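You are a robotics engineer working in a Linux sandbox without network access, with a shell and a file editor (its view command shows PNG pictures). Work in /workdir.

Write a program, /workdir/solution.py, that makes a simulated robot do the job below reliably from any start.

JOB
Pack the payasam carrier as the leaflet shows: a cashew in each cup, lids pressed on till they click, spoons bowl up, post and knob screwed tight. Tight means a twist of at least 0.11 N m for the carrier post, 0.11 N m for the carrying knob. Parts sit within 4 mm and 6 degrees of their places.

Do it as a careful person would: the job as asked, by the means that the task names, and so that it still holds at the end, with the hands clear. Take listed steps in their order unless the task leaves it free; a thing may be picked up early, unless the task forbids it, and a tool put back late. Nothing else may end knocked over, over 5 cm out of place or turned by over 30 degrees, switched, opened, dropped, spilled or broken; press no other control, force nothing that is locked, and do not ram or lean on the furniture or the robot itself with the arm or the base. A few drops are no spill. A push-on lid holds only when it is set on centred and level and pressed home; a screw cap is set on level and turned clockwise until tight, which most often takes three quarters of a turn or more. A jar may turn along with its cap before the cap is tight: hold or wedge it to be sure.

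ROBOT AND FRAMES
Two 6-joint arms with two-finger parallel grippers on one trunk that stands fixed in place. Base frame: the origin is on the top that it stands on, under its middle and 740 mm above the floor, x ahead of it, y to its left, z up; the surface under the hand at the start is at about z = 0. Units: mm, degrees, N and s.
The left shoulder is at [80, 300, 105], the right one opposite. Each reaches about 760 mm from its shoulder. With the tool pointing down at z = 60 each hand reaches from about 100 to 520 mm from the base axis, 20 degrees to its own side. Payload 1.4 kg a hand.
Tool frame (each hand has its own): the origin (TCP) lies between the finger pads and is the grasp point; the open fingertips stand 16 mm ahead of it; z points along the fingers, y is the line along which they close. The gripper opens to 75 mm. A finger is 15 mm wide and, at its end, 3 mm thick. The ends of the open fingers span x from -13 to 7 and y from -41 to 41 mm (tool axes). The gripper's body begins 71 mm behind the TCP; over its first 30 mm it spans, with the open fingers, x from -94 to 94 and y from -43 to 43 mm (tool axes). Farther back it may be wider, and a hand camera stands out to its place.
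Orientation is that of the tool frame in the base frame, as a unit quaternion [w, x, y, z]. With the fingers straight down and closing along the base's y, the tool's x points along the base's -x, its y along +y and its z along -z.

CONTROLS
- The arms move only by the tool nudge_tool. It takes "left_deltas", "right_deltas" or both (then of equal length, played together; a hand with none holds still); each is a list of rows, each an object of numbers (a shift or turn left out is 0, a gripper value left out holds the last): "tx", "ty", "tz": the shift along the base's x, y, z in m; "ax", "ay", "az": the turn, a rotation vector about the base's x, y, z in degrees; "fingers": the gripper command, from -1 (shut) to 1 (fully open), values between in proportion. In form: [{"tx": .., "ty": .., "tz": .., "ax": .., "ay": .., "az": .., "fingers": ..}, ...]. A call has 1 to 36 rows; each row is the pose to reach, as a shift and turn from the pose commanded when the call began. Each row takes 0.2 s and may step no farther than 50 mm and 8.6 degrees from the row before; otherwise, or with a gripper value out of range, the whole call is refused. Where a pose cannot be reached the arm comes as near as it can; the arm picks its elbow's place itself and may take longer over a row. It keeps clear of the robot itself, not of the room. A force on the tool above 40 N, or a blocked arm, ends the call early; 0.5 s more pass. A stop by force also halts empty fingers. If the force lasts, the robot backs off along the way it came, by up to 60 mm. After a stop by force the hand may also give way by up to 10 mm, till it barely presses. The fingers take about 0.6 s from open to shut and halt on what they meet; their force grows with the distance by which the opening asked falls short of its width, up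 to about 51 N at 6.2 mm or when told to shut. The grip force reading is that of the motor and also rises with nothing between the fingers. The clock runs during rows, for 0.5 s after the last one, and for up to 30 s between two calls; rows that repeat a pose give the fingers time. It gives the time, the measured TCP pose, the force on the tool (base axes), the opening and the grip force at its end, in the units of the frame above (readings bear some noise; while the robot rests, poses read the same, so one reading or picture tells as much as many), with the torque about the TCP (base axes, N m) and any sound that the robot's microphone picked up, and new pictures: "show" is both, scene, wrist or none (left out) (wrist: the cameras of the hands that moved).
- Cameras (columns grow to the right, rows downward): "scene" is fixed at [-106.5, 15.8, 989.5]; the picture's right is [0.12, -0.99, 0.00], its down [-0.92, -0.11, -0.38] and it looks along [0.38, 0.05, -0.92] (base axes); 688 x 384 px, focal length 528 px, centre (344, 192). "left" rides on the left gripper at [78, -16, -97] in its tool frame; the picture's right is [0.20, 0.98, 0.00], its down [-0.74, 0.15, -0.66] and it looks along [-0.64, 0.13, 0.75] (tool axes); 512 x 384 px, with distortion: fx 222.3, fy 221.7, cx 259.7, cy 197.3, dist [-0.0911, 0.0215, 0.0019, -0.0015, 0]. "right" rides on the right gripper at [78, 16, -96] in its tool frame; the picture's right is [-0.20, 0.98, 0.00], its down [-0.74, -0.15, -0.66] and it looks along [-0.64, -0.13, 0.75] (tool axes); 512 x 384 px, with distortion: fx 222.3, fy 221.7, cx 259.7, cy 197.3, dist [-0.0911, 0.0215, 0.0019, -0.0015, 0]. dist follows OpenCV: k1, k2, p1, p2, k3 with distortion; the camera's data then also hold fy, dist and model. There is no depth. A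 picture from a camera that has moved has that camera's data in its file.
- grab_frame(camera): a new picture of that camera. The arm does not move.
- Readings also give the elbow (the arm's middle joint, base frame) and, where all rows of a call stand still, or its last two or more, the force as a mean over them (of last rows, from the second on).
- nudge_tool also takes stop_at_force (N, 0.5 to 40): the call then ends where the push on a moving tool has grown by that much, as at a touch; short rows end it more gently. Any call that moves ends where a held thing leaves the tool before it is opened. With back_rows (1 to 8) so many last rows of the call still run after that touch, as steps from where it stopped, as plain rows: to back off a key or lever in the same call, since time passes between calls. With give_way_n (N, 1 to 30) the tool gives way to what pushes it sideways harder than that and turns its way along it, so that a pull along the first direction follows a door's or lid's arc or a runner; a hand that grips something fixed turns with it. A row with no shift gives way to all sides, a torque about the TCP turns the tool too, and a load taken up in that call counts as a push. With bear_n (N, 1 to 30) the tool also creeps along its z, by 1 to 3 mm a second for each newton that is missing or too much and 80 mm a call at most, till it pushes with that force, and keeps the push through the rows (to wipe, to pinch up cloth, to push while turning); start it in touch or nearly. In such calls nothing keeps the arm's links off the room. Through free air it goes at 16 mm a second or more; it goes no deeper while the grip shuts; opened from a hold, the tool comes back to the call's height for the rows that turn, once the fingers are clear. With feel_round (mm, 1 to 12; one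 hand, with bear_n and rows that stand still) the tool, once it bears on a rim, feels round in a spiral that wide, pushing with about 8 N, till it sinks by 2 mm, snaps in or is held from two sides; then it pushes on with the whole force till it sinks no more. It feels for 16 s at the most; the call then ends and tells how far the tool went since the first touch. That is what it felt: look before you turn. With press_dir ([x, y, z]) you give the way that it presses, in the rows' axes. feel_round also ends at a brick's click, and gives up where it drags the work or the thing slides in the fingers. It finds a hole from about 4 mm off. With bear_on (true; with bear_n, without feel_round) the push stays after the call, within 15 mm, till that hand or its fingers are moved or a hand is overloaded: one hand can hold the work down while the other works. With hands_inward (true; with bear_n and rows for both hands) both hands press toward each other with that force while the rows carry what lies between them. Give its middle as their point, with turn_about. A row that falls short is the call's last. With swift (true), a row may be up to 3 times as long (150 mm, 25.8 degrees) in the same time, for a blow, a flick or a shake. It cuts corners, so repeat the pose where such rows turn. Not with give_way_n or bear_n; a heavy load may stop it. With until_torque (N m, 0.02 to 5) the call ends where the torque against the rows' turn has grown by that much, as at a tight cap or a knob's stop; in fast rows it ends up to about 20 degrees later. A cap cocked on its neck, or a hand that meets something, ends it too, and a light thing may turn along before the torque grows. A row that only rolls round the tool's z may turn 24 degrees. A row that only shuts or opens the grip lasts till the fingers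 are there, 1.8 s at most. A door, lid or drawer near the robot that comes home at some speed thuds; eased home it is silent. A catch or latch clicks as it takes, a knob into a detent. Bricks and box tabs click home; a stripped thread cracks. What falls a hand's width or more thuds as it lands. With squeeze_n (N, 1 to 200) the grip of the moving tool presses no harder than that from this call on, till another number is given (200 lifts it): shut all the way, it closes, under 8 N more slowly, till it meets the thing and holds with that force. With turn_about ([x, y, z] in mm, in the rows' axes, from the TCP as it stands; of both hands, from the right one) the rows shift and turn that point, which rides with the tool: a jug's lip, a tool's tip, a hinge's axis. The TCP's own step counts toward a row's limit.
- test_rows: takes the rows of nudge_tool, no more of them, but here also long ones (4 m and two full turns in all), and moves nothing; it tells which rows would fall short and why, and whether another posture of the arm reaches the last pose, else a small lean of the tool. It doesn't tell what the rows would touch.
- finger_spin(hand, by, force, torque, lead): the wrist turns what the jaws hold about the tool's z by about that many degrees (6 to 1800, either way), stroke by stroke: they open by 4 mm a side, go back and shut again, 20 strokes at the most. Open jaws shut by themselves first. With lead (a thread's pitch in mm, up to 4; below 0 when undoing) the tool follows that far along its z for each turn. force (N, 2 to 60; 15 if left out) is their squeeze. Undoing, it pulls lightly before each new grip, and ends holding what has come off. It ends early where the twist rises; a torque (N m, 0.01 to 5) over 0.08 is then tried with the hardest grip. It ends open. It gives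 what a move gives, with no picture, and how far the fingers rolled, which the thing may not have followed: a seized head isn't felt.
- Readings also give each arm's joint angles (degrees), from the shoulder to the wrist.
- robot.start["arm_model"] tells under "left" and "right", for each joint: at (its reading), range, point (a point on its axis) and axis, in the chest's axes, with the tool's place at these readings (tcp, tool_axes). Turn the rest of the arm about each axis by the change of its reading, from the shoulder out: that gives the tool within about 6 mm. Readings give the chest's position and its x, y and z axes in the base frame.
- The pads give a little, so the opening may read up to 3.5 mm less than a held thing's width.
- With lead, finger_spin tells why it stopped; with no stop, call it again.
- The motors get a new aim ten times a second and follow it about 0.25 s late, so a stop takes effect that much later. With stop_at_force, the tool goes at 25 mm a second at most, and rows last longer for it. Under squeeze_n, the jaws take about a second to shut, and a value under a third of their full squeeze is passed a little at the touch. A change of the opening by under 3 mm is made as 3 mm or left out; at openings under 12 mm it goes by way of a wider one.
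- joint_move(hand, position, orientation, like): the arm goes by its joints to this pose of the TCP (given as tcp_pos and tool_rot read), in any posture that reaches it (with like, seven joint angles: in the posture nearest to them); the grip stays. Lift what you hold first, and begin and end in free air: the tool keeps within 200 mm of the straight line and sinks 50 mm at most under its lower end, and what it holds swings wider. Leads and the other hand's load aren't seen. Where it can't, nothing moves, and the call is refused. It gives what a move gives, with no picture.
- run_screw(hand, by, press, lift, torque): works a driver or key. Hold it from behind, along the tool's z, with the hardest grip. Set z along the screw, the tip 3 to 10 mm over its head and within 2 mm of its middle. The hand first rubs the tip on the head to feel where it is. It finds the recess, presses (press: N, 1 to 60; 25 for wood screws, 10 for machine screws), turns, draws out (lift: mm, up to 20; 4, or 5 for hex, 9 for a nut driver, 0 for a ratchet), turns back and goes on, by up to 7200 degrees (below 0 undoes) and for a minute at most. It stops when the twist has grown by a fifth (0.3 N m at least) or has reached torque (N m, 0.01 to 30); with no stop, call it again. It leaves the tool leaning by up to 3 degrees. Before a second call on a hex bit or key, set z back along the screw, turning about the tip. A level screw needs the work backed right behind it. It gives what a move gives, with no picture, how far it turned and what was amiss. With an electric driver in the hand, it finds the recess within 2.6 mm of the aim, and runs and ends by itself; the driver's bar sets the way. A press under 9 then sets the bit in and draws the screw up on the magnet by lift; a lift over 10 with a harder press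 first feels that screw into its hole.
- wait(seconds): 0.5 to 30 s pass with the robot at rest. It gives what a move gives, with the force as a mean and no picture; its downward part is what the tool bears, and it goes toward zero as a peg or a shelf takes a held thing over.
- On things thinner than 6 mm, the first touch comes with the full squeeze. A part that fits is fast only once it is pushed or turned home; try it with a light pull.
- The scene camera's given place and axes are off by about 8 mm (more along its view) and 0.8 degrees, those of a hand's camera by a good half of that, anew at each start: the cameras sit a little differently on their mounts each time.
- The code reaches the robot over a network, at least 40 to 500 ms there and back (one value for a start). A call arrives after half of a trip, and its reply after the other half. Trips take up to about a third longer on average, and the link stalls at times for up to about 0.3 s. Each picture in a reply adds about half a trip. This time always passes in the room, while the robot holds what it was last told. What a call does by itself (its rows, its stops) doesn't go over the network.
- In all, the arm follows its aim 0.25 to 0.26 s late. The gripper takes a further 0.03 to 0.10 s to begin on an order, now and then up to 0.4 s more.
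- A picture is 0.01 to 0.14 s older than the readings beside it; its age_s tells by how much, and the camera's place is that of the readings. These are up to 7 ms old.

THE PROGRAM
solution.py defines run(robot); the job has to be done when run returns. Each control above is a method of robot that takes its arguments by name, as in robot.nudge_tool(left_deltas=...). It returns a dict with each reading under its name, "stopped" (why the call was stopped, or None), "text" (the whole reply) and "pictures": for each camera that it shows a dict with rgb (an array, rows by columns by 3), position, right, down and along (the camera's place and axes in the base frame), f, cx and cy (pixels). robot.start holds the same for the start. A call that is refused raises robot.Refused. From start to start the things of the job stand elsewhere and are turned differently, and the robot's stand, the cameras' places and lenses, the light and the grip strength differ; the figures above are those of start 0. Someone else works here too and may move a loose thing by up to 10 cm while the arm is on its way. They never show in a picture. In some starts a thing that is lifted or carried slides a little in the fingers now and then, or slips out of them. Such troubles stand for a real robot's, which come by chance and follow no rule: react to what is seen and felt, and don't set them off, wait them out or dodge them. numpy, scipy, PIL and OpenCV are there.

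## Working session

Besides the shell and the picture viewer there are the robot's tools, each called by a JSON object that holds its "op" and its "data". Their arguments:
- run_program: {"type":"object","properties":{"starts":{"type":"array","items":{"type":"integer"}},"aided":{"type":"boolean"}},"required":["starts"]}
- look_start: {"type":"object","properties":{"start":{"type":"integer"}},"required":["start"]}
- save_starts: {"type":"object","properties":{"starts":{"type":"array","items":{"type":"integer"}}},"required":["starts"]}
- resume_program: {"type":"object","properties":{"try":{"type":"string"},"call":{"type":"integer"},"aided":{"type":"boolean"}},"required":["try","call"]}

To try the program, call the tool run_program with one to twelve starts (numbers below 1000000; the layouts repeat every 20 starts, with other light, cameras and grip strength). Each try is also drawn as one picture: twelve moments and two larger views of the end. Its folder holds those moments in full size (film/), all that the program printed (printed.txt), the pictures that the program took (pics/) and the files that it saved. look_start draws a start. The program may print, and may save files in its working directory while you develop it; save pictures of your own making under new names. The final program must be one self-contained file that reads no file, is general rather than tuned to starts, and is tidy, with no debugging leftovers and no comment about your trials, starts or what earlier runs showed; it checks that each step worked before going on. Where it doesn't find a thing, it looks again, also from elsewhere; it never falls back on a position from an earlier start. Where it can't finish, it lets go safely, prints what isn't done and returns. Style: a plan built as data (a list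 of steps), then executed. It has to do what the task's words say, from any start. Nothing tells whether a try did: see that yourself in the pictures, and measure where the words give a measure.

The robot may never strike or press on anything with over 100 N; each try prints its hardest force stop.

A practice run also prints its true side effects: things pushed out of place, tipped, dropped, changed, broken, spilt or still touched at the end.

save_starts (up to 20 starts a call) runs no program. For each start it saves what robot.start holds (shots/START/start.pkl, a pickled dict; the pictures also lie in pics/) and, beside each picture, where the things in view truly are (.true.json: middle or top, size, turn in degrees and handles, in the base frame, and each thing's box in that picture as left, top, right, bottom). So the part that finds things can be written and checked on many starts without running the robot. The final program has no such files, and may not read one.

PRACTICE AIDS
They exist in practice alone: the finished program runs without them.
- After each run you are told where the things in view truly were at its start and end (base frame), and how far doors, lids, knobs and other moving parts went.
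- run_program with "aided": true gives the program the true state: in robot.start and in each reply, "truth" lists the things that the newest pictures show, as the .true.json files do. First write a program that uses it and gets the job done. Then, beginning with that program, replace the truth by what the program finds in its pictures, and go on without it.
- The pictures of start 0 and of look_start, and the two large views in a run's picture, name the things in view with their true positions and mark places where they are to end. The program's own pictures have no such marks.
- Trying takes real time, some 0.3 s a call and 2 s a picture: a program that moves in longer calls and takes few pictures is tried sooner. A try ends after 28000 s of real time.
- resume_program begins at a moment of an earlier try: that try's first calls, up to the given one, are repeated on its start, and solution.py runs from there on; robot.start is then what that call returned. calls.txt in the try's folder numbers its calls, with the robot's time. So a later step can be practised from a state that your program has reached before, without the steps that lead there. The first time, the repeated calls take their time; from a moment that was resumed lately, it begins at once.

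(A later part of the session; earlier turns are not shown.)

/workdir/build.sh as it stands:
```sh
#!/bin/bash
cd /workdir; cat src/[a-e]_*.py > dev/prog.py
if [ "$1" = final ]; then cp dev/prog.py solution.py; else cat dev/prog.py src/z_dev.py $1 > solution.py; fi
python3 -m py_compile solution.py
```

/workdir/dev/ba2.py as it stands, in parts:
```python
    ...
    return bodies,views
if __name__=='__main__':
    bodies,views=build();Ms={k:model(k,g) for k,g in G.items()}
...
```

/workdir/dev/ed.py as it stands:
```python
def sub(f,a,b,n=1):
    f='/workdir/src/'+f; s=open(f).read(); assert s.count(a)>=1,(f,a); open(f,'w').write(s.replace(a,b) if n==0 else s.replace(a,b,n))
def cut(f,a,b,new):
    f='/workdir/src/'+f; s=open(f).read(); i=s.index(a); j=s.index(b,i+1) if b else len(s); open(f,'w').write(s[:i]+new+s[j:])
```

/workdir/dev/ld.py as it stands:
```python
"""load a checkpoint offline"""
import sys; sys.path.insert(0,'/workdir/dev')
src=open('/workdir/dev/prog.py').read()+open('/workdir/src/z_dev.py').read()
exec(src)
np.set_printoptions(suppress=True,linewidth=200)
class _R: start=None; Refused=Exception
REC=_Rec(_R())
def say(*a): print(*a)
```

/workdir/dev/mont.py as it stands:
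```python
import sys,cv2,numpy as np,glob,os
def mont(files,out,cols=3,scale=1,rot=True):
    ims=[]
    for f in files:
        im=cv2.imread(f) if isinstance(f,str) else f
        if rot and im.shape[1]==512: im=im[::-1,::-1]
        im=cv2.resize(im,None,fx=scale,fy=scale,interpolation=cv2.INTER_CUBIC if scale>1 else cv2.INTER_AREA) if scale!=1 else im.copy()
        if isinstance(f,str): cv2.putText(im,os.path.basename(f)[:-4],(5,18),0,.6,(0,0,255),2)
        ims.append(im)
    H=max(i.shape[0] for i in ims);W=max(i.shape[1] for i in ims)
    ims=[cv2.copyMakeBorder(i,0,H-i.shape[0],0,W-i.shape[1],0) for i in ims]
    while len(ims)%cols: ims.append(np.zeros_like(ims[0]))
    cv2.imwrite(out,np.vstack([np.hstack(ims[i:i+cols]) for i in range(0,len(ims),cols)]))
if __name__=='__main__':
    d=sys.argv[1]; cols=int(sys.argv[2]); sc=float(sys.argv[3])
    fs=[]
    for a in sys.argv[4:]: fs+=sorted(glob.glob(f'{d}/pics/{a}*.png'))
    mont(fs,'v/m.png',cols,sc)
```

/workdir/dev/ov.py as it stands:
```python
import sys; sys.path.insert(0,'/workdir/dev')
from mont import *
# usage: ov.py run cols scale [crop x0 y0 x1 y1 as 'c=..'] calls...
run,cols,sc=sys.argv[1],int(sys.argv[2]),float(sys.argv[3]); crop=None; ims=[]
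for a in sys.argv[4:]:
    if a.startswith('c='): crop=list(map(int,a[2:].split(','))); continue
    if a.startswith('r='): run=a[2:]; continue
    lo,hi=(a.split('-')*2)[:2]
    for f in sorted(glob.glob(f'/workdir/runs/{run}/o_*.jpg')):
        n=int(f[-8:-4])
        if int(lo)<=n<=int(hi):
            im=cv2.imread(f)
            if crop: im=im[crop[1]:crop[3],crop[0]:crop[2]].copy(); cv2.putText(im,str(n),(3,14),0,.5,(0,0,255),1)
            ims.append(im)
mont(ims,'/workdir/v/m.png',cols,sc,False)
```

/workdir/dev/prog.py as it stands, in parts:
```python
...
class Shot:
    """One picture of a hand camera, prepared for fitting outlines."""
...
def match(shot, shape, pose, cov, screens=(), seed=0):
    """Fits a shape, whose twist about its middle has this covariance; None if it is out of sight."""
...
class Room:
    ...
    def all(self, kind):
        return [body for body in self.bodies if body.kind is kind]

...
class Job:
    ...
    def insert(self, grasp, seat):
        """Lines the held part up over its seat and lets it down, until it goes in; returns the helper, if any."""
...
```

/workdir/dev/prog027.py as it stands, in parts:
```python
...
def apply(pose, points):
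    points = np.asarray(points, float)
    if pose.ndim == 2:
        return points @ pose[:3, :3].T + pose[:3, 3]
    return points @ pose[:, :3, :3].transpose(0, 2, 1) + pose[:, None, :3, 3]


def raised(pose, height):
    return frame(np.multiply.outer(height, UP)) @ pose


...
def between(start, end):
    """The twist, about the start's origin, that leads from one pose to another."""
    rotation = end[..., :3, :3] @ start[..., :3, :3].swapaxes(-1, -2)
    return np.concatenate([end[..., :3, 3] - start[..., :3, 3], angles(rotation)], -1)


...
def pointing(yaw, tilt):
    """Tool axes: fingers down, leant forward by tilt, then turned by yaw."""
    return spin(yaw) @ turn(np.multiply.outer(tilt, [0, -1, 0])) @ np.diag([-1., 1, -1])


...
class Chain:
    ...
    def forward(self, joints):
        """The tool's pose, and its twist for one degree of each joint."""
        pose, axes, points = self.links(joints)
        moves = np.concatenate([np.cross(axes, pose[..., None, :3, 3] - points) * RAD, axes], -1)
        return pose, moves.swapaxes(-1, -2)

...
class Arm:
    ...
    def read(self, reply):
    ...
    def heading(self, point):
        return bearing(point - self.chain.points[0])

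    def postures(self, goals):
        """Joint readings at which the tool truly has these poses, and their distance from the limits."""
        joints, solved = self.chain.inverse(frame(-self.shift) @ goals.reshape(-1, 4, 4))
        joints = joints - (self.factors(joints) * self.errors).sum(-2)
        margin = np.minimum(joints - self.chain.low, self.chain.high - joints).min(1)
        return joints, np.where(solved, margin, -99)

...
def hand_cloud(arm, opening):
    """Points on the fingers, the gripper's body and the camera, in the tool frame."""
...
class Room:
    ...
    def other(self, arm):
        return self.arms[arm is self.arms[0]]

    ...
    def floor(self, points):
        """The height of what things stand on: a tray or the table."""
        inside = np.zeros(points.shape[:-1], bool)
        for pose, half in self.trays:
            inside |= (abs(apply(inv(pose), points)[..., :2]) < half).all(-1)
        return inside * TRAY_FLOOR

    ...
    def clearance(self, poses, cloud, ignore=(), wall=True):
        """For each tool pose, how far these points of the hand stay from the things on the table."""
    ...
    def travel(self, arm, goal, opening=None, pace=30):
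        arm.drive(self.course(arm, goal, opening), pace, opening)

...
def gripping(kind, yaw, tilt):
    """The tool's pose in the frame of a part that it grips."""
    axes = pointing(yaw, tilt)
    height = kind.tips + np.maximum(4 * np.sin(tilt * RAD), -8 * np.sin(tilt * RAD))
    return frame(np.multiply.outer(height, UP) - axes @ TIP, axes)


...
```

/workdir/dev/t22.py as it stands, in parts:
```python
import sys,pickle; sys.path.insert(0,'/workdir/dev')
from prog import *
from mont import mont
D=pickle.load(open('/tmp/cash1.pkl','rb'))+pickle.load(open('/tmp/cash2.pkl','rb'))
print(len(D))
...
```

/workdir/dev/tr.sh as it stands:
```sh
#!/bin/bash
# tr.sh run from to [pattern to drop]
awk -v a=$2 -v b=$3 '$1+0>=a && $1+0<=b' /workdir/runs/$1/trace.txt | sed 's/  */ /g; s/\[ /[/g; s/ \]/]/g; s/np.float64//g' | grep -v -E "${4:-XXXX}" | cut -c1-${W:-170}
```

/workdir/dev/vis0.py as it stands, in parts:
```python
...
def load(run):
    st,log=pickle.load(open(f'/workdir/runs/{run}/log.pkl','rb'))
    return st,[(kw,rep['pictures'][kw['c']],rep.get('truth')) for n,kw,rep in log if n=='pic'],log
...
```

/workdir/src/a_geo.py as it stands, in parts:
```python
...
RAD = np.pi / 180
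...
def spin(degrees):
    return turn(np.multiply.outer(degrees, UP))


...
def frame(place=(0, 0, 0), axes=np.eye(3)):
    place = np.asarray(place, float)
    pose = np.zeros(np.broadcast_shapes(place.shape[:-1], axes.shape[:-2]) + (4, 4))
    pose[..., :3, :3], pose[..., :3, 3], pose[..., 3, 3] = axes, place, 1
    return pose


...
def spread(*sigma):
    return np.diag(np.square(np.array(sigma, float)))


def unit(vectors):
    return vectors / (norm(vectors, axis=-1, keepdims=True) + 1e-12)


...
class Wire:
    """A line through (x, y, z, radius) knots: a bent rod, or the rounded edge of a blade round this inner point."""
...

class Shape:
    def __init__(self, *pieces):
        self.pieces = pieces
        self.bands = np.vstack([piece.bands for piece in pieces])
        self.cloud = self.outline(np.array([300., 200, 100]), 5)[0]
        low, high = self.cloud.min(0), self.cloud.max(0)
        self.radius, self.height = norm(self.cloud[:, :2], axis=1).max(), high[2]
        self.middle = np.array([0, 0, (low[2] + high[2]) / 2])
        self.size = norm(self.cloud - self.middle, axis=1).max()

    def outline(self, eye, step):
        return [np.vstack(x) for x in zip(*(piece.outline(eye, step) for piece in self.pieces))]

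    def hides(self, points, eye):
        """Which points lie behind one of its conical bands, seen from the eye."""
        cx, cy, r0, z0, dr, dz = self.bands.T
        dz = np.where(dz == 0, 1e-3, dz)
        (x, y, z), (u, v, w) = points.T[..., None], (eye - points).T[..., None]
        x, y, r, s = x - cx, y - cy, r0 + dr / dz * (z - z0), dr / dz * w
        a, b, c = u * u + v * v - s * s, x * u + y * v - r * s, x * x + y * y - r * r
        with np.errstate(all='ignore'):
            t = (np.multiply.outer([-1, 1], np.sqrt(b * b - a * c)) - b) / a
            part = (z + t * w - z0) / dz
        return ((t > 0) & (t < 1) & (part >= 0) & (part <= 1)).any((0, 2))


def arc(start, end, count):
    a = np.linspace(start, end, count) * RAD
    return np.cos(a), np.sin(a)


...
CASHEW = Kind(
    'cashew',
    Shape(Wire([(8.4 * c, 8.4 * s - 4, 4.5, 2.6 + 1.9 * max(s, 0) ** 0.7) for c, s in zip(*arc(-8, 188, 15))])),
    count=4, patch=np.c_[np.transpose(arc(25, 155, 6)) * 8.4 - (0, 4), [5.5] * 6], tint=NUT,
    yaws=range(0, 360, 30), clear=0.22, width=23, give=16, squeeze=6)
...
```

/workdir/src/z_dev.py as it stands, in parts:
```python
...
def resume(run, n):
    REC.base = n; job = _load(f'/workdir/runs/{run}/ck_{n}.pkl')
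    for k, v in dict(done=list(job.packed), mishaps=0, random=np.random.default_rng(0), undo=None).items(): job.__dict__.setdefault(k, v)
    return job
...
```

View /workdir/v/m.png

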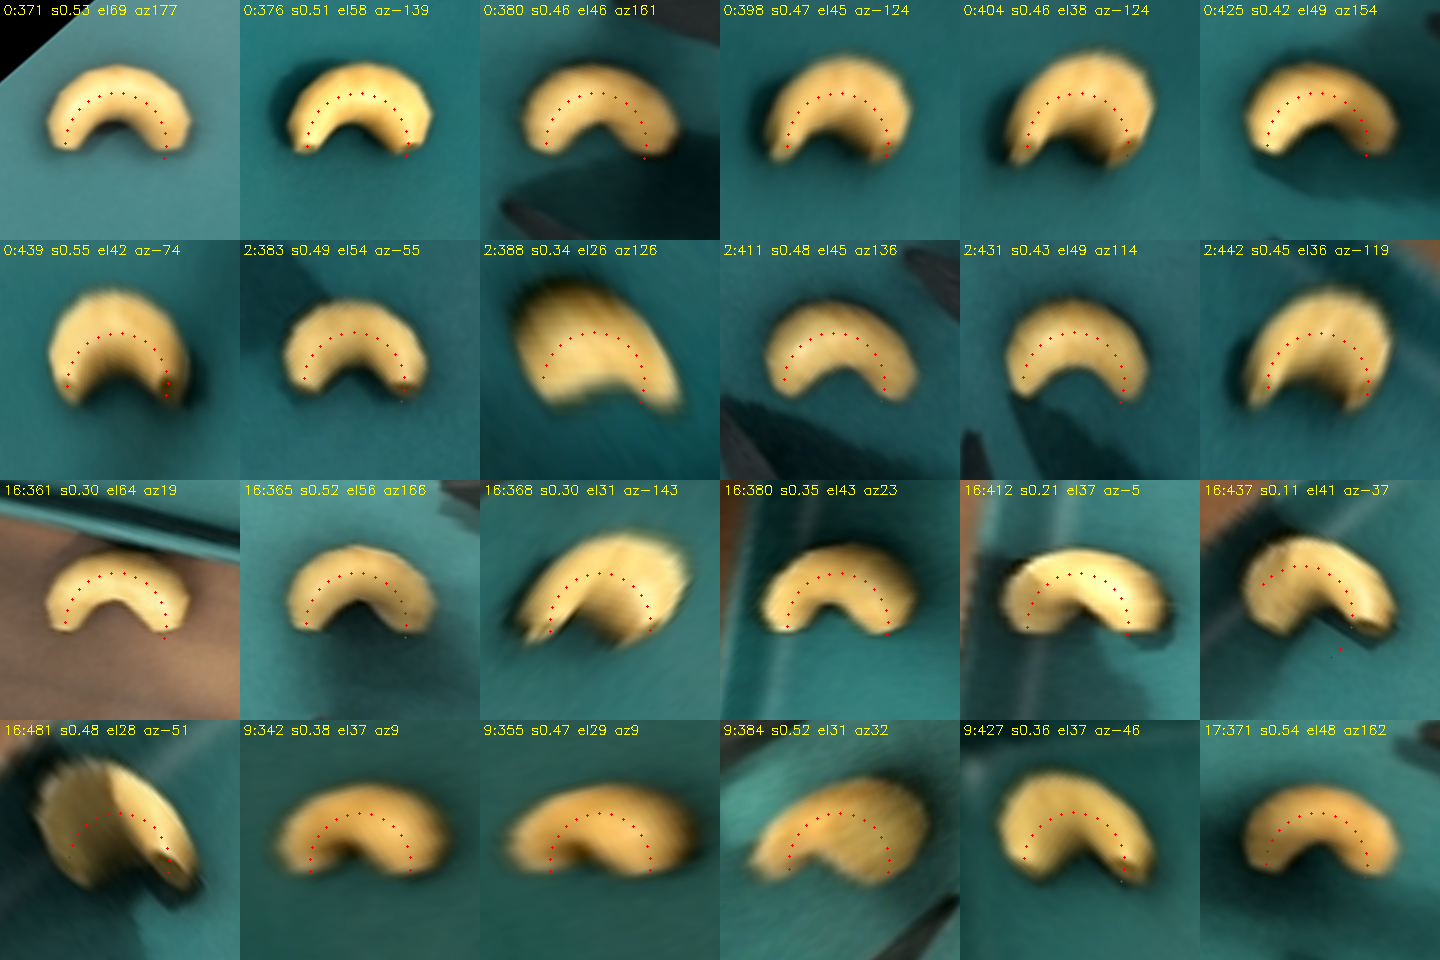

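```bash
cd /workdir && cp -r src src_bak3 && python3 - <<'EOF'
import sys; sys.path.insert(0,'dev')
from ed import *
sub('a_geo.py','''class Shape:
    def __init__(self, *pieces):''','''class Beads(Wire):
    """A plump solid, made of overlapping balls (x, y, z, radius)."""

    def outline(self, eye, step):
        centres, radii = self.knots[:, :3], self.knots[:, 3]
        ray = unit(centres.mean(0) - eye)
        side = unit(np.cross(ray, (0.1, 0, 1)))
        around = np.transpose(arc(0, 360, int(8 * radii.max() / step) + 8))[:-1] @ [side, np.cross(ray, side)]
        points = (centres[:, None] + radii[:, None, None] * around).reshape(-1, 3)
        free = (norm(np.cross(points[:, None] - centres, ray), axis=2) > radii - 0.01).all(1)
        normals = np.tile(around, (len(radii), 1))[free]
        return points[free], np.cross(ray, normals), normals


class Shape:
    def __init__(self, *pieces):''')
EOF
./build.sh >/dev/null; cat > dev/t23.py <<'EOF'
import sys,pickle; sys.path.insert(0,'/workdir/dev')
from prog import *
from scipy.optimize import minimize
np.set_printoptions(suppress=True,precision=2,linewidth=200)
D=pickle.load(open('/tmp/cash1.pkl','rb'))+pickle.load(open('/tmp/cash2.pkl','rb'))
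for d in D:
    d['s']=Shot(d['pic'],d['cam']); d['s'].free=d['free']; d['P']=frame(d['pose'][:3,3],spin(float(d['true'][2]))); d['pic']=None
def shape(p):
    R,end,rm,re,pw,dy,z=p
    t=np.linspace(-1,1,13)
    return Shape(Beads([(R*np.sin(end*u*RAD),R*np.cos(end*u*RAD)-dy,z,rm-(rm-re)*abs(u)**pw) for u in t]))
cov=spread(1.2,1.2,.3,.1,.1,3)
def ev(sh,DD=D): 
    F=[match(d['s'],sh,d['P'],cov) for d in DD]
    return np.array([f.support if f else 0 for f in F]),np.array([f.twist if f else np.zeros(6) for f in F])
def rep(n,sh):
    s,t=ev(sh); print(n,'mean',s.mean().round(3),np.percentile(s,[0,5,25,50,90]), 'twist rms',t.std(0), 'local mean',np.mean([d['P'][:3,:3].T@x[:3] for d,x in zip(D,t)],0))
if __name__=='__main__':
    rep('old',CASHEW.shape)
    p=np.array([8.7,80,4.6,2.6,2,4,4.5]); rep('beads',shape(p))
    steps=np.array([.4,4,.2,.3,.5,0,0]); best=ev(shape(p),D[::2])[0].mean()
    for it in range(4):
        for i in np.flatnonzero(steps):
            for sg in (1,-1):
                while True:
                    q=p.copy(); q[i]+=sg*steps[i]; v=ev(shape(q),D[::2])[0].mean()
                    if v>best: p,best=q,v
                    else: break
        print(p,best); steps=steps*0.7
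    rep('fit',shape(p))
EOF
export OMP_NUM_THREADS=1; time python3 dev/t23.py
```

```text
old mean 0.439 [0.25 0.3  0.37 0.45 0.54] twist rms [0.44 0.34 0.06 0.   0.   1.49] local mean [-0.23 -0.02 -0.02]
beads mean 0.464 [0.3  0.36 0.41 0.46 0.56] twist rms [0.59 0.34 0.15 0.01 0.01 1.63] local mean [-0.2  -0.32 -0.05]
[ 8.7 80.   4.8  2.6  2.   4.   4.5] 0.46451694
[ 8.42 80.    4.66  2.81  3.05  4.    4.5 ] 0.48988613
[ 8.42 78.04  4.56  2.96  3.05  4.    4.5 ] 0.49286556
[ 8.42 78.04  4.56  2.96  3.05  4.    4.5 ] 0.49286556
fit mean 0.494 [0.28 0.36 0.44 0.5  0.59] twist rms [0.56 0.36 0.14 0.   0.01 1.31] local mean [-0.22 -0.11 -0.1 ]
real	0m16.514s
user	0m14.728s
sys	0m1.765s
```

```bash
cd /workdir && python3 - <<'EOF'
import sys; sys.path.insert(0,'dev')
from ed import *
sub('a_geo.py','''Shape(Wire([(8.4 * c, 8.4 * s - 4, 4.5, 2.6 + 1.9 * max(s, 0) ** 0.7) for c, s in zip(*arc(-8, 188, 15))])),''','''Shape(Beads([(8.4 * c, 8.4 * s - 4, 4.5, 4.55 - 1.6 * c ** 6) for c, s in zip(*arc(12, 168, 13))])),''')
EOF
./build.sh > /dev/null; cat > /tmp/a.py <<'EOF'
import sys; sys.argv=['x']; sys.path.insert(0,'/workdir/dev')
from t23 import *
rep('now',CASHEW.shape); print(CASHEW.shape.radius,CASHEW.shape.height,CASHEW.shape.middle,CASHEW.shape.size)
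EOF
OMP_NUM_THREADS=1 python3 /tmp/a.py; ls shots | head -30 | tr '\n' ' '; python3 - <<'EOF'
import json,glob,numpy as np
for s in range(20):
    T=[]
    for f in glob.glob(f'/workdir/shots/{s}/pics/*.true.json')+glob.glob(f'/workdir/shots/start{s}/pics/*.true.json'):
        j=json.load(open(f)); j=j if isinstance(j,list) else j.get('things',j)
        for t in j:
            c=t.get('centre') or t.get('middle')
            if c and not any(u[0]==t['name'] and np.hypot(u[1][0]-c[0],u[1][1]-c[1])<5 for u in T): T.append((t['name'],c))
    out=[(n.split()[-1],c[:2],int(np.hypot(c[0]-60,abs(c[1])-300))) for n,c in T if np.hypot(c[0]-60,abs(c[1])-300)<175 and 'tray' not in n]
    print(s,len(T),sum('cashew' in n for n,c in T),out)
EOF
```

```text
now mean 0.478 [0.29 0.36 0.4  0.48 0.59] twist rms [0.69 0.4  0.13 0.   0.01 1.3 ] local mean [-0.17 -0.08 -0.16]
11.104155613242007 8.712507673068512 [0.   0.   4.49] 11.10534262127509
0 1 10 11 12 13 14 15 16 17 18 19 2 3 4 5 6 7 8 9 0 16 3 [('cup', [231.0, 319.0], 172)]
1 16 4 []
2 16 4 []
3 16 3 [('cashew', [224.0, 325.0], 165), ('plate', [215.0, -333.0], 158), ('lid', [203.0, -230.0], 159)]
4 16 3 []
5 16 3 [('cashew', [206.0, 353.0], 155)]
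6 16 4 []
7 16 4 []
8 16 4 []
9 16 3 []
10 16 3 [('cashew', [223.0, 312.0], 163)]
11 16 2 []
12 16 3 [('cashew', [223.0, 341.0], 168)]
13 16 3 []
14 16 3 []
15 16 2 []
16 16 4 [('cashew', [197.0, 375.0], 156), ('cashew', [144.0, 359.0], 102), ('plate', [200.0, -329.0], 142), ('lid', [193.0, -225.0], 152)]
17 16 2 [('cup', [205.0, 209.0], 171), ('cashew', [143.0, 217.0], 117), ('plate', [215.0, -333.0], 158), ('lid', [203.0, -230.0], 159)]
18 16 4 []
19 16 4 [('washer', [190.0, -307.0], 130)]
```

```bash
cd /workdir && W=230 dev/tr.sh 027_start17 392 470 'so far|CKPT|settle [01] ' | sed 's/carrier:[^ ]*//; s/stand:[^ ]*//g' | head -48
```

```text
395 look l [0.2 0.3 -0.2]  cashew:0.26/0.9>[-5.5 2. -1.2 -0.4 -0.3 -2.]
395 placed [-5.8 1.8 -3.1] 0.5 0.26
395 TRUE cashew [-6.4 1.2] 52.0 tilt 0 yaw -27
395 STEP 6 cashew in cup 2
395 ROUTE cashew [142. 218. -0.] [305. -12. 51.] 6.8 right 35.0 170.0 110.0 direct
397 ! right hand out of reach, approached as far as the arm can: row 26 (row 26: the arm would meet the other arm; short by 22.0 mm and 2.0 degrees) []
398 look r [0.9 0. 0.2] 
398 TROUBLE the cashew is not where it was
400 LOST cashew [142. 218. -0.]
403 look l [0.1 -0.3 -0.6] 
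405 look l [0.5 -0.1 -0.3]  post:0.20/0.7
407 look l [0.2 -0.1 -0.2] 
407 NOTICED cashew [142. 216. 0.] 0.33 0.53
407 NOTICED cashew [168. 280. 4.] 0.3 0.3
407 ROUTE cashew [168. 280. 4.] [305. -12. 51.] 2.8 right 30.0 330.0 110.0 direct
410 look r [0.5 -0.3 0.8] cashew:0.42/0.8>[-0.8 2.5 -0. 0. 0. -6.6] cashew:0.33/1.0>[-2.4 2.6 -0. 0. 0. -8.9]
411 ! right hand out of reach, approached as far as the arm can: row 3 (row 3: the arm would meet the other arm; short by 7.0 mm and 2.0 degrees) []
417 ! right hand out of reach, approached as far as the arm can: row 1 (row 1: the arm would meet the other arm; short by 3.0 mm and 1.0 degrees) []
419 settle 8 [1.8 -2.9 2.8] -> [0.4 -0.8 2.4] [-0.1 0.3 0.7]
420 look r [0.1 -0.1 -0.3] cashew:0.33/1.0>[-0.1 0.6 -0. -0. 0. -5.3]
421 ! right hand out of reach, approached as far as the arm can: row 1 (row 1: the arm would meet the other arm; short by 10.0 mm and 3.0 degrees) []
429 settle 8 [0.6 -1.5 15.4] -> [0. -1.4 15.6] [-0.1 0.3 6.]
430 look r [0.1 0.1 -0.4]
431 ! right hand out of reach, approached as far as the arm can: row 1 (row 1: the arm would meet the other arm; short by 11.0 mm and 3.0 degrees) []
438 settle 8 [0.1 -1.2 15.3] -> [-0.2 -1.3 15.5] [-0.1 0.3 6.8]
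440 TROUBLE the fingers closed to 0.0 mm on the cashew
443 ROUTE cashew [165. 283. 4.] [305. -12. 51.] 3.1 right 30.0 340.0 110.0 direct
445 look r [0.3 0. 0.7] cashew:0.35/1.0>[0.3 0.4 -0. 0. 0. -3.4]
446 ! right hand out of reach, approached as far as the arm can: row 2 (row 2: the arm would meet the other arm; short by 10.0 mm and 2.0 degrees) []
449 ! right hand out of reach, approached as far as the arm can: row 1 (row 1: the arm would meet the other arm; short by 12.0 mm and 1.0 degrees) []
454 settle 8 [-0.4 0. 10.5] -> [2.5 -1.3 -2.6] [-0.4 0.1 -0.4]
455 look r [0.2 0.3 0.1] cashew:0.33/1.0
457 ! right hand out of reach, approached as far as the arm can: row 1 (row 1: the arm would meet the other arm; short by 7.0 mm and 2.0 degrees) []
464 settle 8 [5.2 -0.2 4.7] -> [5. -1.1 3.3] [-0.6 -0.2 -1.7]
465 look r [-0.2 0.2 -0.3]
466 ! right hand out of reach, approached as far as the arm can: row 1 (row 1: the arm would meet the other arm; short by 6.0 mm and 2.0 degrees) []
```

```bash
cd /workdir && cat > dev/t24.py <<'EOF'
exec(open('/workdir/dev/ld.py').read())
job=resume('027_start16',505); room=job.room; arm=job.arms[0]
print(arm.chain.points.round(), arm.chain.axes.round(1))
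for place in ([144,359,0],[143,217,0],[168,280,4]):
    place=np.array(place,float); h=arm.heading(place); print(place,'heading',round(h),'floor',room.floor(place))
    tl=np.arange(-50,46,10.); print('      '+''.join(f'{t:13.0f}' for t in tl))
    for y in range(-120,121,20):
        tools=frame(place)@gripping(CASHEW,h+y+0*tl,tl); m=[arm.postures(raised(tools,z))[1] for z in (0,35)]
        cl=hand_cloud(arm,37); d=norm((apply(tools,cl)-arm.chain.points[0])[...,:2],axis=2).min(1)
        c=room.clearance(tools,cl,[b for b in room.bodies if b.kind is CASHEW])
        print(f'{y:5d} ',''.join(f'{min(a,b):5.0f}/{e:3.0f}/{k:3.0f}' if min(a,b)>0 else ' '*12+'.' for a,b,e,k in zip(*m,d,c)))
EOF
OMP_NUM_THREADS=1 python3 dev/t24.py; python3 -c "
import cv2
a=[cv2.resize(cv2.imread(f'/workdir/shots/{s}/pics/000_scene.png')[130:384,60:400],None,fx=2.2,fy=2.2,interpolation=cv2.INTER_CUBIC) for s in (16,17)]
cv2.imwrite('/workdir/v/m.png',cv2.hconcat(a))"
```

```text
[[ 60. 300.  64.]
 [ 80. 300. 105.]
 [191. 299. 345.]
 [442. 297. 361.]
 [481. 296. 287.]
 [441. 296. 252.]] [[ 0.  0. -1.]
 [ 0.  1.  0.]
 [ 0.  1.  0.]
 [ 0.  1.  0.]
 [ 1. -0. -0.]
 [ 0.  0.  1.]]
[144. 359.   0.] heading 35 floor 0.0
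                -50          -40          -30          -20          -10            0           10           20           30           40
 -120     16/ 45/-17   15/ 45/ -3   14/ 45/ -3   14/ 45/ -3   13/ 45/ -3   12/ 45/ -3    4/ 45/ -3            .            .            .
 -100     14/ 63/-17   15/ 60/ -3   16/ 58/ -3   16/ 57/ -3   16/ 57/ -3   15/ 57/ -3   13/ 58/ -3    6/ 57/ -3            .            .
  -80     10/ 71/-17   13/ 64/ -2   15/ 63/ -2   17/ 63/ -2   18/ 58/ -2   18/ 58/ -2   16/ 57/ -2   13/ 58/ -1    7/ 57/ -2            .
  -60      7/ 83/-17   11/ 66/ -3   14/ 54/ -2   16/ 51/ -2   18/ 51/ -2   20/ 51/ -2   19/ 47/ -2   17/ 45/ -2   12/ 45/ -1    4/ 45/ -0
  -40      4/ 88/-17    8/ 75/ -3   12/ 54/ -3   16/ 37/ -3   19/ 28/ -2   21/ 28/ -1   22/ 28/  0   19/ 29/  2   17/ 28/  4    8/ 24/  6
  -20      3/ 95/-17    7/ 88/ -3   11/ 64/ -3   15/ 42/ -2   19/ 22/ -3   22/  4/ -4   22/  6/ -1   18/  9/  1   14/  4/  2   12/ 11/  3
    0      2/102/-17    6/ 94/ -3   11/ 71/ -3   15/ 49/ -3   19/ 28/ -3   22/ 11/ -2   22/  8/ -3   18/  6/ -3   14/  7/ -4            .
   20      3/ 95/-17    7/ 92/ -2   11/ 71/ -2   15/ 51/ -2   19/ 36/ -2   22/ 29/ -3   22/ 29/ -2   18/ 30/ -2   15/ 29/ -1   13/ 25/ -2
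   40      5/ 88/-17    9/ 88/ -2   12/ 76/ -3   16/ 65/ -3   19/ 60/ -3   21/ 60/ -2   21/ 47/ -2   19/ 36/ -2   16/ 28/ -2    8/ 24/ -3
   60      8/ 83/-17   11/ 83/ -3   14/ 83/ -3   16/ 74/ -2   18/ 62/ -2   20/ 53/ -3   19/ 47/ -2   17/ 45/ -2   12/ 45/ -2    5/ 45/ -2
   80     11/ 81/-17   13/ 79/ -3   15/ 70/ -3   17/ 63/ -3   17/ 58/ -3   18/ 58/ -2   16/ 57/ -2   13/ 58/ -2    8/ 57/ -2            .
  100     14/ 65/-17   15/ 60/ -2   16/ 58/ -3   16/ 57/ -3   16/ 57/ -3   15/ 57/ -3   12/ 58/ -3    8/ 57/ -3            .            .
  120     16/ 45/-17   15/ 45/  2   14/ 45/  1   13/ 45/  1   13/ 45/  1   12/ 45/ -0    6/ 45/ -1            .            .            .
[143. 217.   0.] heading -45 floor 0.0
                -50          -40          -30          -20          -10            0           10           20           30           40
 -120     18/ 58/-17   18/ 58/  4   17/ 58/  6   16/ 58/  5   16/ 58/  5   15/ 58/  4    0/ 58/  2            .            .            .
 -100     15/ 78/-17   17/ 74/  1   18/ 72/ -0   18/ 72/ -1   18/ 72/ -1   18/ 72/ -1   15/ 72/ -2    5/ 72/ -3            .            .
  -80     11/ 85/-17   14/ 79/ -2   16/ 78/ -2   18/ 77/ -3   19/ 73/ -3   20/ 72/ -3   19/ 72/ -3   16/ 72/ -3    8/ 72/ -3            .
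  -60      7/ 97/-17   11/ 81/ -3   14/ 69/ -3   17/ 64/ -4   20/ 64/ -4   22/ 64/ -4   22/ 62/ -3   20/ 59/ -3   17/ 58/ -3   10/ 58/ -4
  -40      3/103/-17    8/ 89/ -4   12/ 69/ -4   16/ 52/ -4   20/ 41/ -4   23/ 38/ -3   24/ 38/ -3   20/ 38/ -3   17/ 39/ -3   16/ 37/ -4
  -20      1/110/-17    6/102/ -3   11/ 78/ -4   15/ 56/ -3   20/ 36/ -3   24/ 18/ -3   24/  3/ -3   19/  6/ -3   15/  4/ -3   12/  4/ -3
    0      0/117/-17    5/109/ -2   10/ 86/ -2   15/ 64/ -2   20/ 43/ -3   24/ 25/ -3   24/ 11/ -2   19/  7/ -2   14/  7/ -2    5/  7/ -2
   20      1/110/-17    6/107/ -2   11/ 86/ -1   15/ 66/ -1   20/ 49/ -1   24/ 38/ -2   24/ 34/ -1   19/ 35/ -0   15/ 34/ -0   12/ 34/  1
   40      3/103/-17    8/103/ -2   12/ 91/ -2   16/ 78/ -2   20/ 71/ -1   23/ 70/ -0   24/ 62/  1   20/ 51/  3   17/ 43/  5   15/ 37/  7
   60      6/ 98/-17   10/ 98/ -3   14/ 98/ -3   17/ 88/ -3   20/ 77/ -3   22/ 68/ -3   22/ 62/ -1   21/ 59/  2   17/ 58/  3   11/ 58/  4
   80     11/ 96/-17   14/ 91/ -3   16/ 84/ -4   18/ 77/ -3   20/ 73/ -3   20/ 72/ -3   19/ 72/ -4   16/ 72/ -4   12/ 72/ -3            .
  100     15/ 78/-17   16/ 74/ -2   18/ 72/ -1   18/ 72/ -2   18/ 72/ -3   18/ 72/ -3   16/ 72/ -2   12/ 72/ -2            .            .
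  120     18/ 58/-17   18/ 58/ -2   17/ 58/ -2   17/ 58/ -2   16/ 58/ -2   15/ 58/ -3    7/ 58/ -2            .            .            .
[168. 280.   4.] heading -11 floor 4.0
                -50          -40          -30          -20          -10            0           10           20           30           40
 -120     16/ 52/-13   15/ 52/ -2   14/ 52/  1   14/ 52/  1   14/ 52/  1   13/ 52/  1    2/ 52/  1            .            .            .
 -100     13/ 70/-13   15/ 67/  0   15/ 65/  6   16/ 65/  6   16/ 65/  6   16/ 65/  6   13/ 65/  5    5/ 65/  5            .            .
  -80     10/ 78/-13   12/ 71/  1   15/ 70/  8   16/ 70/  8   18/ 66/  8   18/ 65/  8   17/ 65/  8   14/ 65/  8    8/ 65/  8            .
  -60      6/ 90/-13   10/ 73/ -2   13/ 62/  0   16/ 57/  2   18/ 57/  2   20/ 57/  3   20/ 55/  3   18/ 52/  5   14/ 52/  5    7/ 52/  5
  -40      3/ 96/-13    7/ 82/ -2   11/ 61/ -2   15/ 44/ -2   18/ 34/ -1   21/ 34/ -1   22/ 33/ -1   21/ 33/ -0   18/ 35/  0   12/ 30/  2
  -20      1/102/-13    5/ 94/ -2   10/ 71/ -2   14/ 49/ -2   18/ 29/ -2   22/ 10/ -2   24/  5/ -1   19/  1/ -1   16/  5/ -1   13/  4/ -1
    0      0/109/-13    5/101/  1   10/ 78/  0   14/ 56/ -1   18/ 36/ -2   22/ 18/ -2   24/  6/ -2   19/  8/ -2   15/  7/ -2    3/  7/ -2
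   20      1/102/-13    6/ 99/  1   10/ 78/  0   14/ 58/ -1   18/ 43/ -3   22/ 33/ -2   24/ 32/ -2   19/ 32/ -2   16/ 32/ -3   13/ 32/ -3
   40      3/ 96/-13    7/ 95/ -2   11/ 83/ -2   15/ 71/ -2   18/ 65/ -2   21/ 65/ -1   22/ 54/ -1   21/ 44/ -1   18/ 35/ -1   12/ 30/ -0
   60      6/ 91/-13   10/ 90/ -3   13/ 90/ -3   16/ 80/ -2   18/ 70/ -1   20/ 61/ -1   20/ 55/ -1   18/ 52/ -0   14/ 52/  0    7/ 52/  2
   80     10/ 88/-13   12/ 85/ -1   15/ 76/ -1   16/ 70/  2   18/ 66/  2   18/ 65/  2   17/ 65/  3   14/ 65/  4    9/ 65/  5            .
  100     14/ 71/-13   15/ 67/  0   16/ 65/  8   16/ 65/  8   16/ 65/  8   16/ 65/  8   13/ 65/  8    9/ 65/  8            .            .
  120     16/ 52/-13   15/ 52/  1   14/ 52/  6   14/ 52/  6   14/ 52/  6   13/ 52/  6    7/ 52/  5            .            .            .
```

View /workdir/v/m.png

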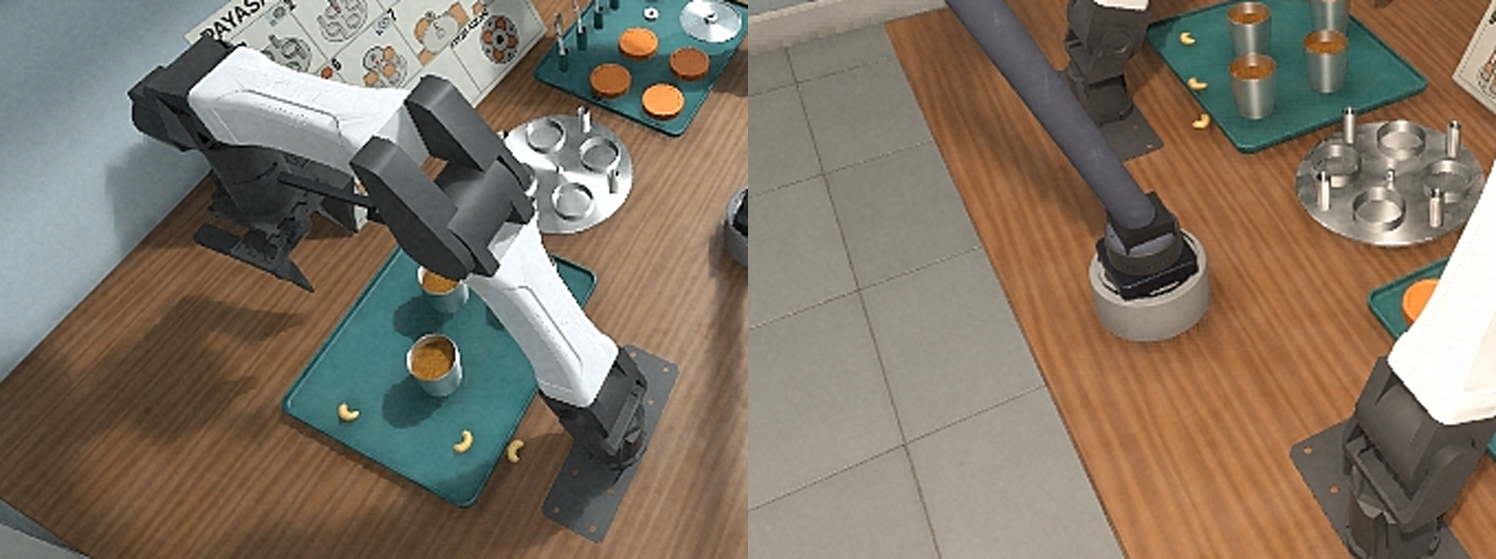

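```bash
cd /workdir && python3 - <<'EOF'
import json,glob,numpy as np
for s in range(20):
    T=[]
    for f in glob.glob(f'/workdir/shots/{s}/pics/*.true.json'):
        j=json.load(open(f)); j=j if isinstance(j,list) else j.get('things',j)
        for t in j:
            c=t.get('centre')
            if c and not any(u['name']==t['name'] and np.hypot(u['centre'][0]-c[0],u['centre'][1]-c[1])<5 for u in T): T.append(t)
    tr=[t for t in T if 'tray' in t['name']]
    if s in (16,17): print([ (t['name'],t['centre'],t['size'],t['yaw']) for t in tr])
    out=[]
    for t in T:
        if 'cashew' in t['name'] or 'washer' in t['name']:
            for r in tr:
                a=np.radians(r['yaw']); d=np.subtract(t['centre'],r['centre'])[:2]; l=np.array([[np.cos(a),np.sin(a)],[-np.sin(a),np.cos(a)]])@d
                g=(np.array(r['size'][:2])/2-abs(l)).min()
                if abs(g)<40: out.append((t['name'][-6:],t['centre'][:2],t['yaw'],round(g)))
    print(s,len(tr),out)
EOF
python3 dev/ov.py 027_start16 2 1 361 r=027_start17 405
```

```text
0 0 []
1 0 []
2 0 []
3 0 []
4 0 []
5 0 []
6 0 []
7 0 []
8 0 []
9 0 []
10 0 []
11 0 []
12 0 []
13 0 []
14 0 []
15 0 []
[]
16 0 []
[]
17 0 []
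18 0 []
19 0 []
```

View /workdir/v/m.png

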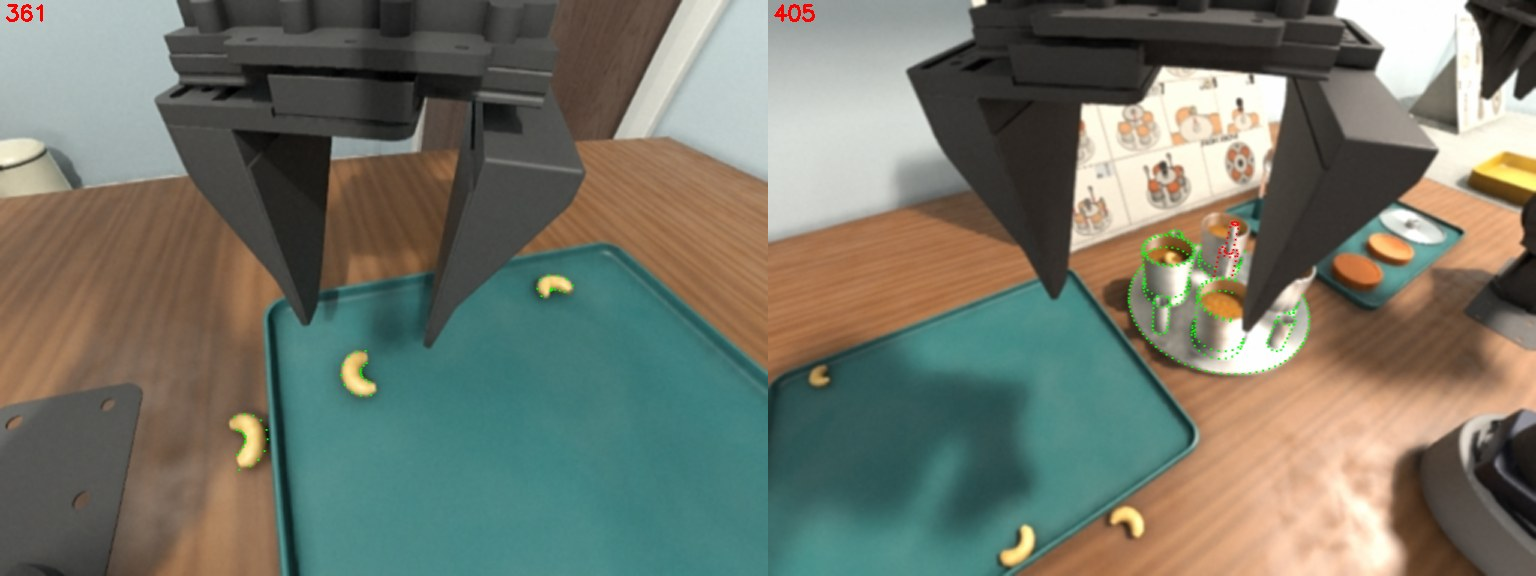

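```bash
cd /workdir && cat > dev/x8.py <<'EOF'
def experiment(robot):
    job = resume('027_start16', 505); room = job.room; out = []
    def test(arm, tool, opening, tag):
        joints, margin = arm.postures(np.array([raised(tool, 60), tool]))
        if margin.min() < 1.5: return
        poses = arm.chain.forward(np.vstack([arm.joints + arm.lag, joints]))[0]
        tw = between(poses[0], poses[1:]) * [.001, .001, .001, 1, 1, 1]
        rows = [dict(zip(('tx', 'ty', 'tz', 'ax', 'ay', 'az'), map(float, t)), fingers=2 * opening / 75 - 1) for t in tw]
        try: text = robot._r.test_rows(**{arm.name + '_deltas': rows})['text']
        except robot.Refused as e: text = 'REFUSED ' + str(e)
        out.append((tag, joints[1], poses[2], text, room.other(arm).joints))
    L, R = job.arms
    job.park(R)
    room.travel(L, frame((200, 330, 130), pointing(15, 0)), 30)
    for place in ([144, 359, 0], [130, 359, 0], [143, 217, 0], [168, 280, 4], [200, 329, 4]):
        place = np.array(place, float); h = L.heading(place)
        for y in range(-100, 101, 20):
            for t in range(-40, 21, 10):
                test(L, frame(place) @ gripping(CASHEW, h + y + 0., t + 0.), 30, ('L', tuple(place), y, t))
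    for k, (park, yaw) in enumerate((((210, 400, 180), 20), ((80, 520, 200), 85))):
        room.travel(L, frame(park, pointing(yaw, 12)), 75)
        room.travel(R, frame((220, 80, 150), pointing(60, 25)), 30)
        for place in ([143, 217, 0], [168, 280, 4], [200, 240, 4]):
            place = np.array(place, float); h = R.heading(place)
            for y in range(-60, 61, 20):
                for t in range(15, 46, 10):
                    test(R, frame(place) @ gripping(CASHEW, h + y + 0., t + 0.), 30, ('R%d' % k, tuple(place), y, t))
    _pk.dump(out, open('guard.pkl', 'wb')); print(len(out))
EOF
./build.sh dev/x8.py
```

```text
(no output)
```

{"op": "resume_program", "data": {"try": "027_start16", "call": 505, "aided": true}}

```text
start 16: the program ran to its end; ended at 1017 s after 449 calls; force stops 0; side effects: none; picture: runs/028_start16/film.png
truly, at the start (base frame, mm): carrier base middle [273.0, 25.0, 22.0], turned -88.0 degrees; fried cashew middle [197.0, 375.0, 9.0], turned 90.0 degrees; payasam spoon middle [359.0, -144.0, 56.0], turned -93.0 degrees; payasam cup middle [257.0, 326.0, 32.0], turned -142.0 degrees; fried cashew middle [144.0, 359.0, 5.0], turned -78.0 degrees; payasam spoon middle [356.0, -194.0, 56.0], turned -93.0 degrees; fried cashew middle [379.0, 193.0, 9.0], turned -169.0 degrees; payasam spoon middle [354.0, -244.0, 56.0], turned -93.0 degrees; payasam cup middle [303.0, 240.0, 32.0], turned -83.0 degrees; fried cashew middle [323.0, 401.0, 9.0], turned -2.0 degrees; payasam spoon middle [351.0, -294.0, 56.0], turned -93.0 degrees; keeper plate middle [200.0, -329.0, 10.0], turned 87.0 degrees; thick washer middle [287.0, -298.0, 8.0], turned 87.0 degrees; cup lid middle [198.0, -140.0, 10.0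], turned 87.0 degrees; cup lid middle [193.0, -225.0, 10.0], turned 87.0 degrees; cup lid middle [282.0, -145.0, 10.0], turned 87.0 degrees
truly, at the end (base frame, mm): carrier base middle [273.0, 25.0, 22.0], turned -88.0 degrees; payasam cup middle [234.0, -16.0, 35.0], turned 32.0 degrees; fried cashew middle [309.0, 67.0, 52.0], turned -25.0 degrees; payasam cup middle [311.0, 67.0, 35.0], turned -159.0 degrees; fried cashew middle [144.0, 359.0, 5.0], turned -78.0 degrees; payasam cup middle [314.0, -13.0, 35.0], turned -29.0 degrees; fried cashew middle [233.0, 67.0, 52.0], turned -166.0 degrees; payasam spoon middle [354.0, -244.0, 56.0], turned -93.0 degrees; payasam cup middle [232.0, 65.0, 35.0], turned -132.0 degrees; fried cashew middle [311.0, -9.0, 52.0], turned -126.0 degrees; payasam spoon middle [351.0, -294.0, 56.0], turned -93.0 degrees; keeper plate middle [200.0, -329.0, 10.0], turned 87.0 degrees; thick washer middle [287.0, -298.0, 8.0], turned 87.0 degrees; cup lid middle [198.0, -140.0, 10.0], turned 87.0 degrees; cup lid middle [193.0, -225.0, 10.0], turned 87.0 degrees; cup lid middle [282.0, -145.0, 10.0], turned 87.0 degrees
444
real 74 cpu 3
```

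```bash
cd /workdir && cat > dev/t25.py <<'EOF'
exec(open('/workdir/dev/ld.py').read())
import collections,re
out=_pk.load(open('/workdir/runs/028_start16/guard.pkl','rb'))
print(collections.Counter(re.sub(r'[\d.]+','#',o[3])[:170] for o in out).most_common(8))
G=collections.defaultdict(dict)
for tag,j,p,text,oj in out:
    m=re.findall(r'row 2: ([^;]*); short by ([\d.]+) mm',text)
    G[tag[:2]][tag[2:]]=(m[0][0].split()[-1][0]+str(int(float(m[0][1]))) if m else ('r1' if 'row 1' in text else 'ok'))
for k,g in G.items():
    ts=sorted({t for y,t in g}); print(k[0],np.array(k[1]),ts)
    for t in ts: print(f'{t:4d}',''.join(f"{g.get((y,t),'.'):>5}" for y in sorted({y for y,t in g})))
EOF
OMP_NUM_THREADS=1 python3 dev/t25.py
```

```text
[('every row is in reach', 252), ("left hand would fall short: row # (row #: the arm would meet the robot's body; short by # mm and # degrees; no clear posture reaches the last pose from here; it does with", 101), ("left hand would fall short: row #, # (row #: the arm would meet the robot's body; short by # mm and # degrees; no clear posture reaches the last pose from here; it does w", 49), ("left hand would fall short: row #, # (row #: the arm would meet the robot's body; short by # mm and # degrees; no clear posture reaches the last pose from here)", 15), ("left hand would fall short: row # (row #: the arm would meet the robot's body; short by # mm and # degrees; another posture of the arm reaches the last pose)", 12), ('right hand would fall short: row #, # (row #: the arm would meet the other arm; short by # mm and # degrees; no clear posture reaches the last pose from here; it does wit', 8), ("right hand would fall short: row # (row #: the arm would meet the robot's body; short by # mm and # degrees; no clear posture reaches the last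 pose from here; it does wit", 4), ('right hand would fall short: row # (row #: the arm would meet the other arm; short by # mm and # degrees; no clear posture reaches the last pose from here; it does with t', 2)]
L [144. 359.   0.] [-40, -30, -20, -10, 0, 10, 20]
 -40    ok   ok   ok   ok    .    .    .   ok   ok  b14  b54
 -30    ok   ok   ok   ok   ok   ok   ok   ok   ok   b9  b42
 -20    ok   ok   ok  b29  b30  b28   ok   ok   ok   ok  b48
 -10   b43   ok   ok  b45  b56  b62  b13   ok   ok  b41  b52
   0   b48  b42  b31  b56   r1   r1  b31   ok  b44  b55  b55
  10   b45  b54  b60   r1   r1   r1  b41  b36  b61  b61  b56
  20   b39  b59   r1   r1   r1   r1  b47   r1   r1   r1  b42
L [130. 359.   0.] [-40, -30, -20, -10, 0, 10, 20]
 -40   b62   ok   ok   ok   ok    .   ok   ok  b22  b50   r1
 -30    r1   ok  b12  b20  b14   b5   ok   ok  b21  b45   r1
 -20   b61  b41  b23  b40  b51  b56   b5   ok  b21  b57   r1
 -10    r1  b60  b35  b53   r1   r1  b32   b7  b56   r1   r1
   0    r1   r1   r1   r1   r1   r1  b44  b43   r1   r1   r1
  10    r1   r1   r1   r1   r1   r1  b47   r1   r1   r1   r1
  20     .   r1   r1   r1   r1   r1   r1   r1   r1   r1    .
L [143. 217.   0.] [-40, -30, -20, -10, 0, 10, 20]
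 -40   b52   b6   ok   ok    .    .    .   ok   ok   ok   ok
 -30   b43   b4   ok   ok   ok   ok   ok   ok   ok   ok   ok
 -20   b38   ok   ok   ok   ok   ok   ok   ok   ok   ok   ok
 -10   b30   ok   ok  b11  b36  b42   ok   ok   ok   ok   ok
   0   b23   ok   ok   b5   r1   r1  b21   ok   ok   ok   ok
  10   b10   ok   ok  b24   r1   r1  b41   ok   ok   ok   ok
  20    ok   ok  b33  b40   r1   r1   r1   ok  b36   ok   b6
L [168. 280.   4.] [-40, -30, -20, -10, 0, 10, 20]
 -40   b38   ok   ok    .    .    .    .    .   ok   ok   ok
 -30   b24   ok   ok   ok   ok   ok   ok   ok   ok   ok   ok
 -20   b13   ok   ok   ok   b9   b6   ok   ok   ok   ok   ok
 -10    ok   ok   ok  b26  b43  b44   ok   ok   ok   ok  b18
   0   b21   ok   ok  b40   r1   r1  b27   ok   ok   ok  b28
  10   b23   ok  b25  b31   r1   r1  b41   ok  b27  b36  b25
  20    b8   ok  b52  b50   r1   r1  b51  b41  b55  b42   ok
L [200. 329.   4.] [-40, -30, -20, -10, 0, 10, 20]
 -40    ok   ok   ok    .    .    .    .    .   ok   ok   ok
 -30    ok   ok   ok   ok   ok   ok   ok   ok   ok   ok   ok
 -20    ok   ok   ok   ok   ok   ok   ok   ok   ok   ok   ok
 -10    ok   ok   ok   ok   ok   ok   ok   ok   ok   ok   ok
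   0    ok   ok   ok   ok  b36  b39   ok   ok   ok   ok   ok
  10    ok   ok   ok   ok  b62   r1   b4   ok   ok   ok   ok
  20    ok   ok   ok   ok   r1   r1  b36   ok   ok   ok   ok
R0 [143. 217.   0.] [25, 35, 45]
  25     .   ok   ok   a9  a15   ok    .
  35    r1  b10   ok   ok   ok   ok   ok
  45    r1  b19   ok   ok   ok   ok   ok
R0 [168. 280.   4.] [35, 45]
  35     .   ok   ok   ok    .
  45    r1   ok   ok   ok   ok
R0 [200. 240.   4.] [35, 45]
  35     .   ok   ok   ok   ok   ok    .
  45   b32   ok   ok   ok   ok   ok   ok
R1 [143. 217.   0.] [25, 35, 45]
  25     .   ok   ok   ok   ok   ok    .
  35    r1   r1   ok   ok   ok   ok   ok
  45    r1  b17   ok   ok   ok   ok   ok
R1 [168. 280.   4.] [35, 45]
  35     .   ok   ok   ok    .
  45    r1   ok   ok   ok   ok
R1 [200. 240.   4.] [35, 45]
  35     .   ok   ok   ok   ok   ok    .
  45    r1   ok   ok   ok   ok   ok   ok
```

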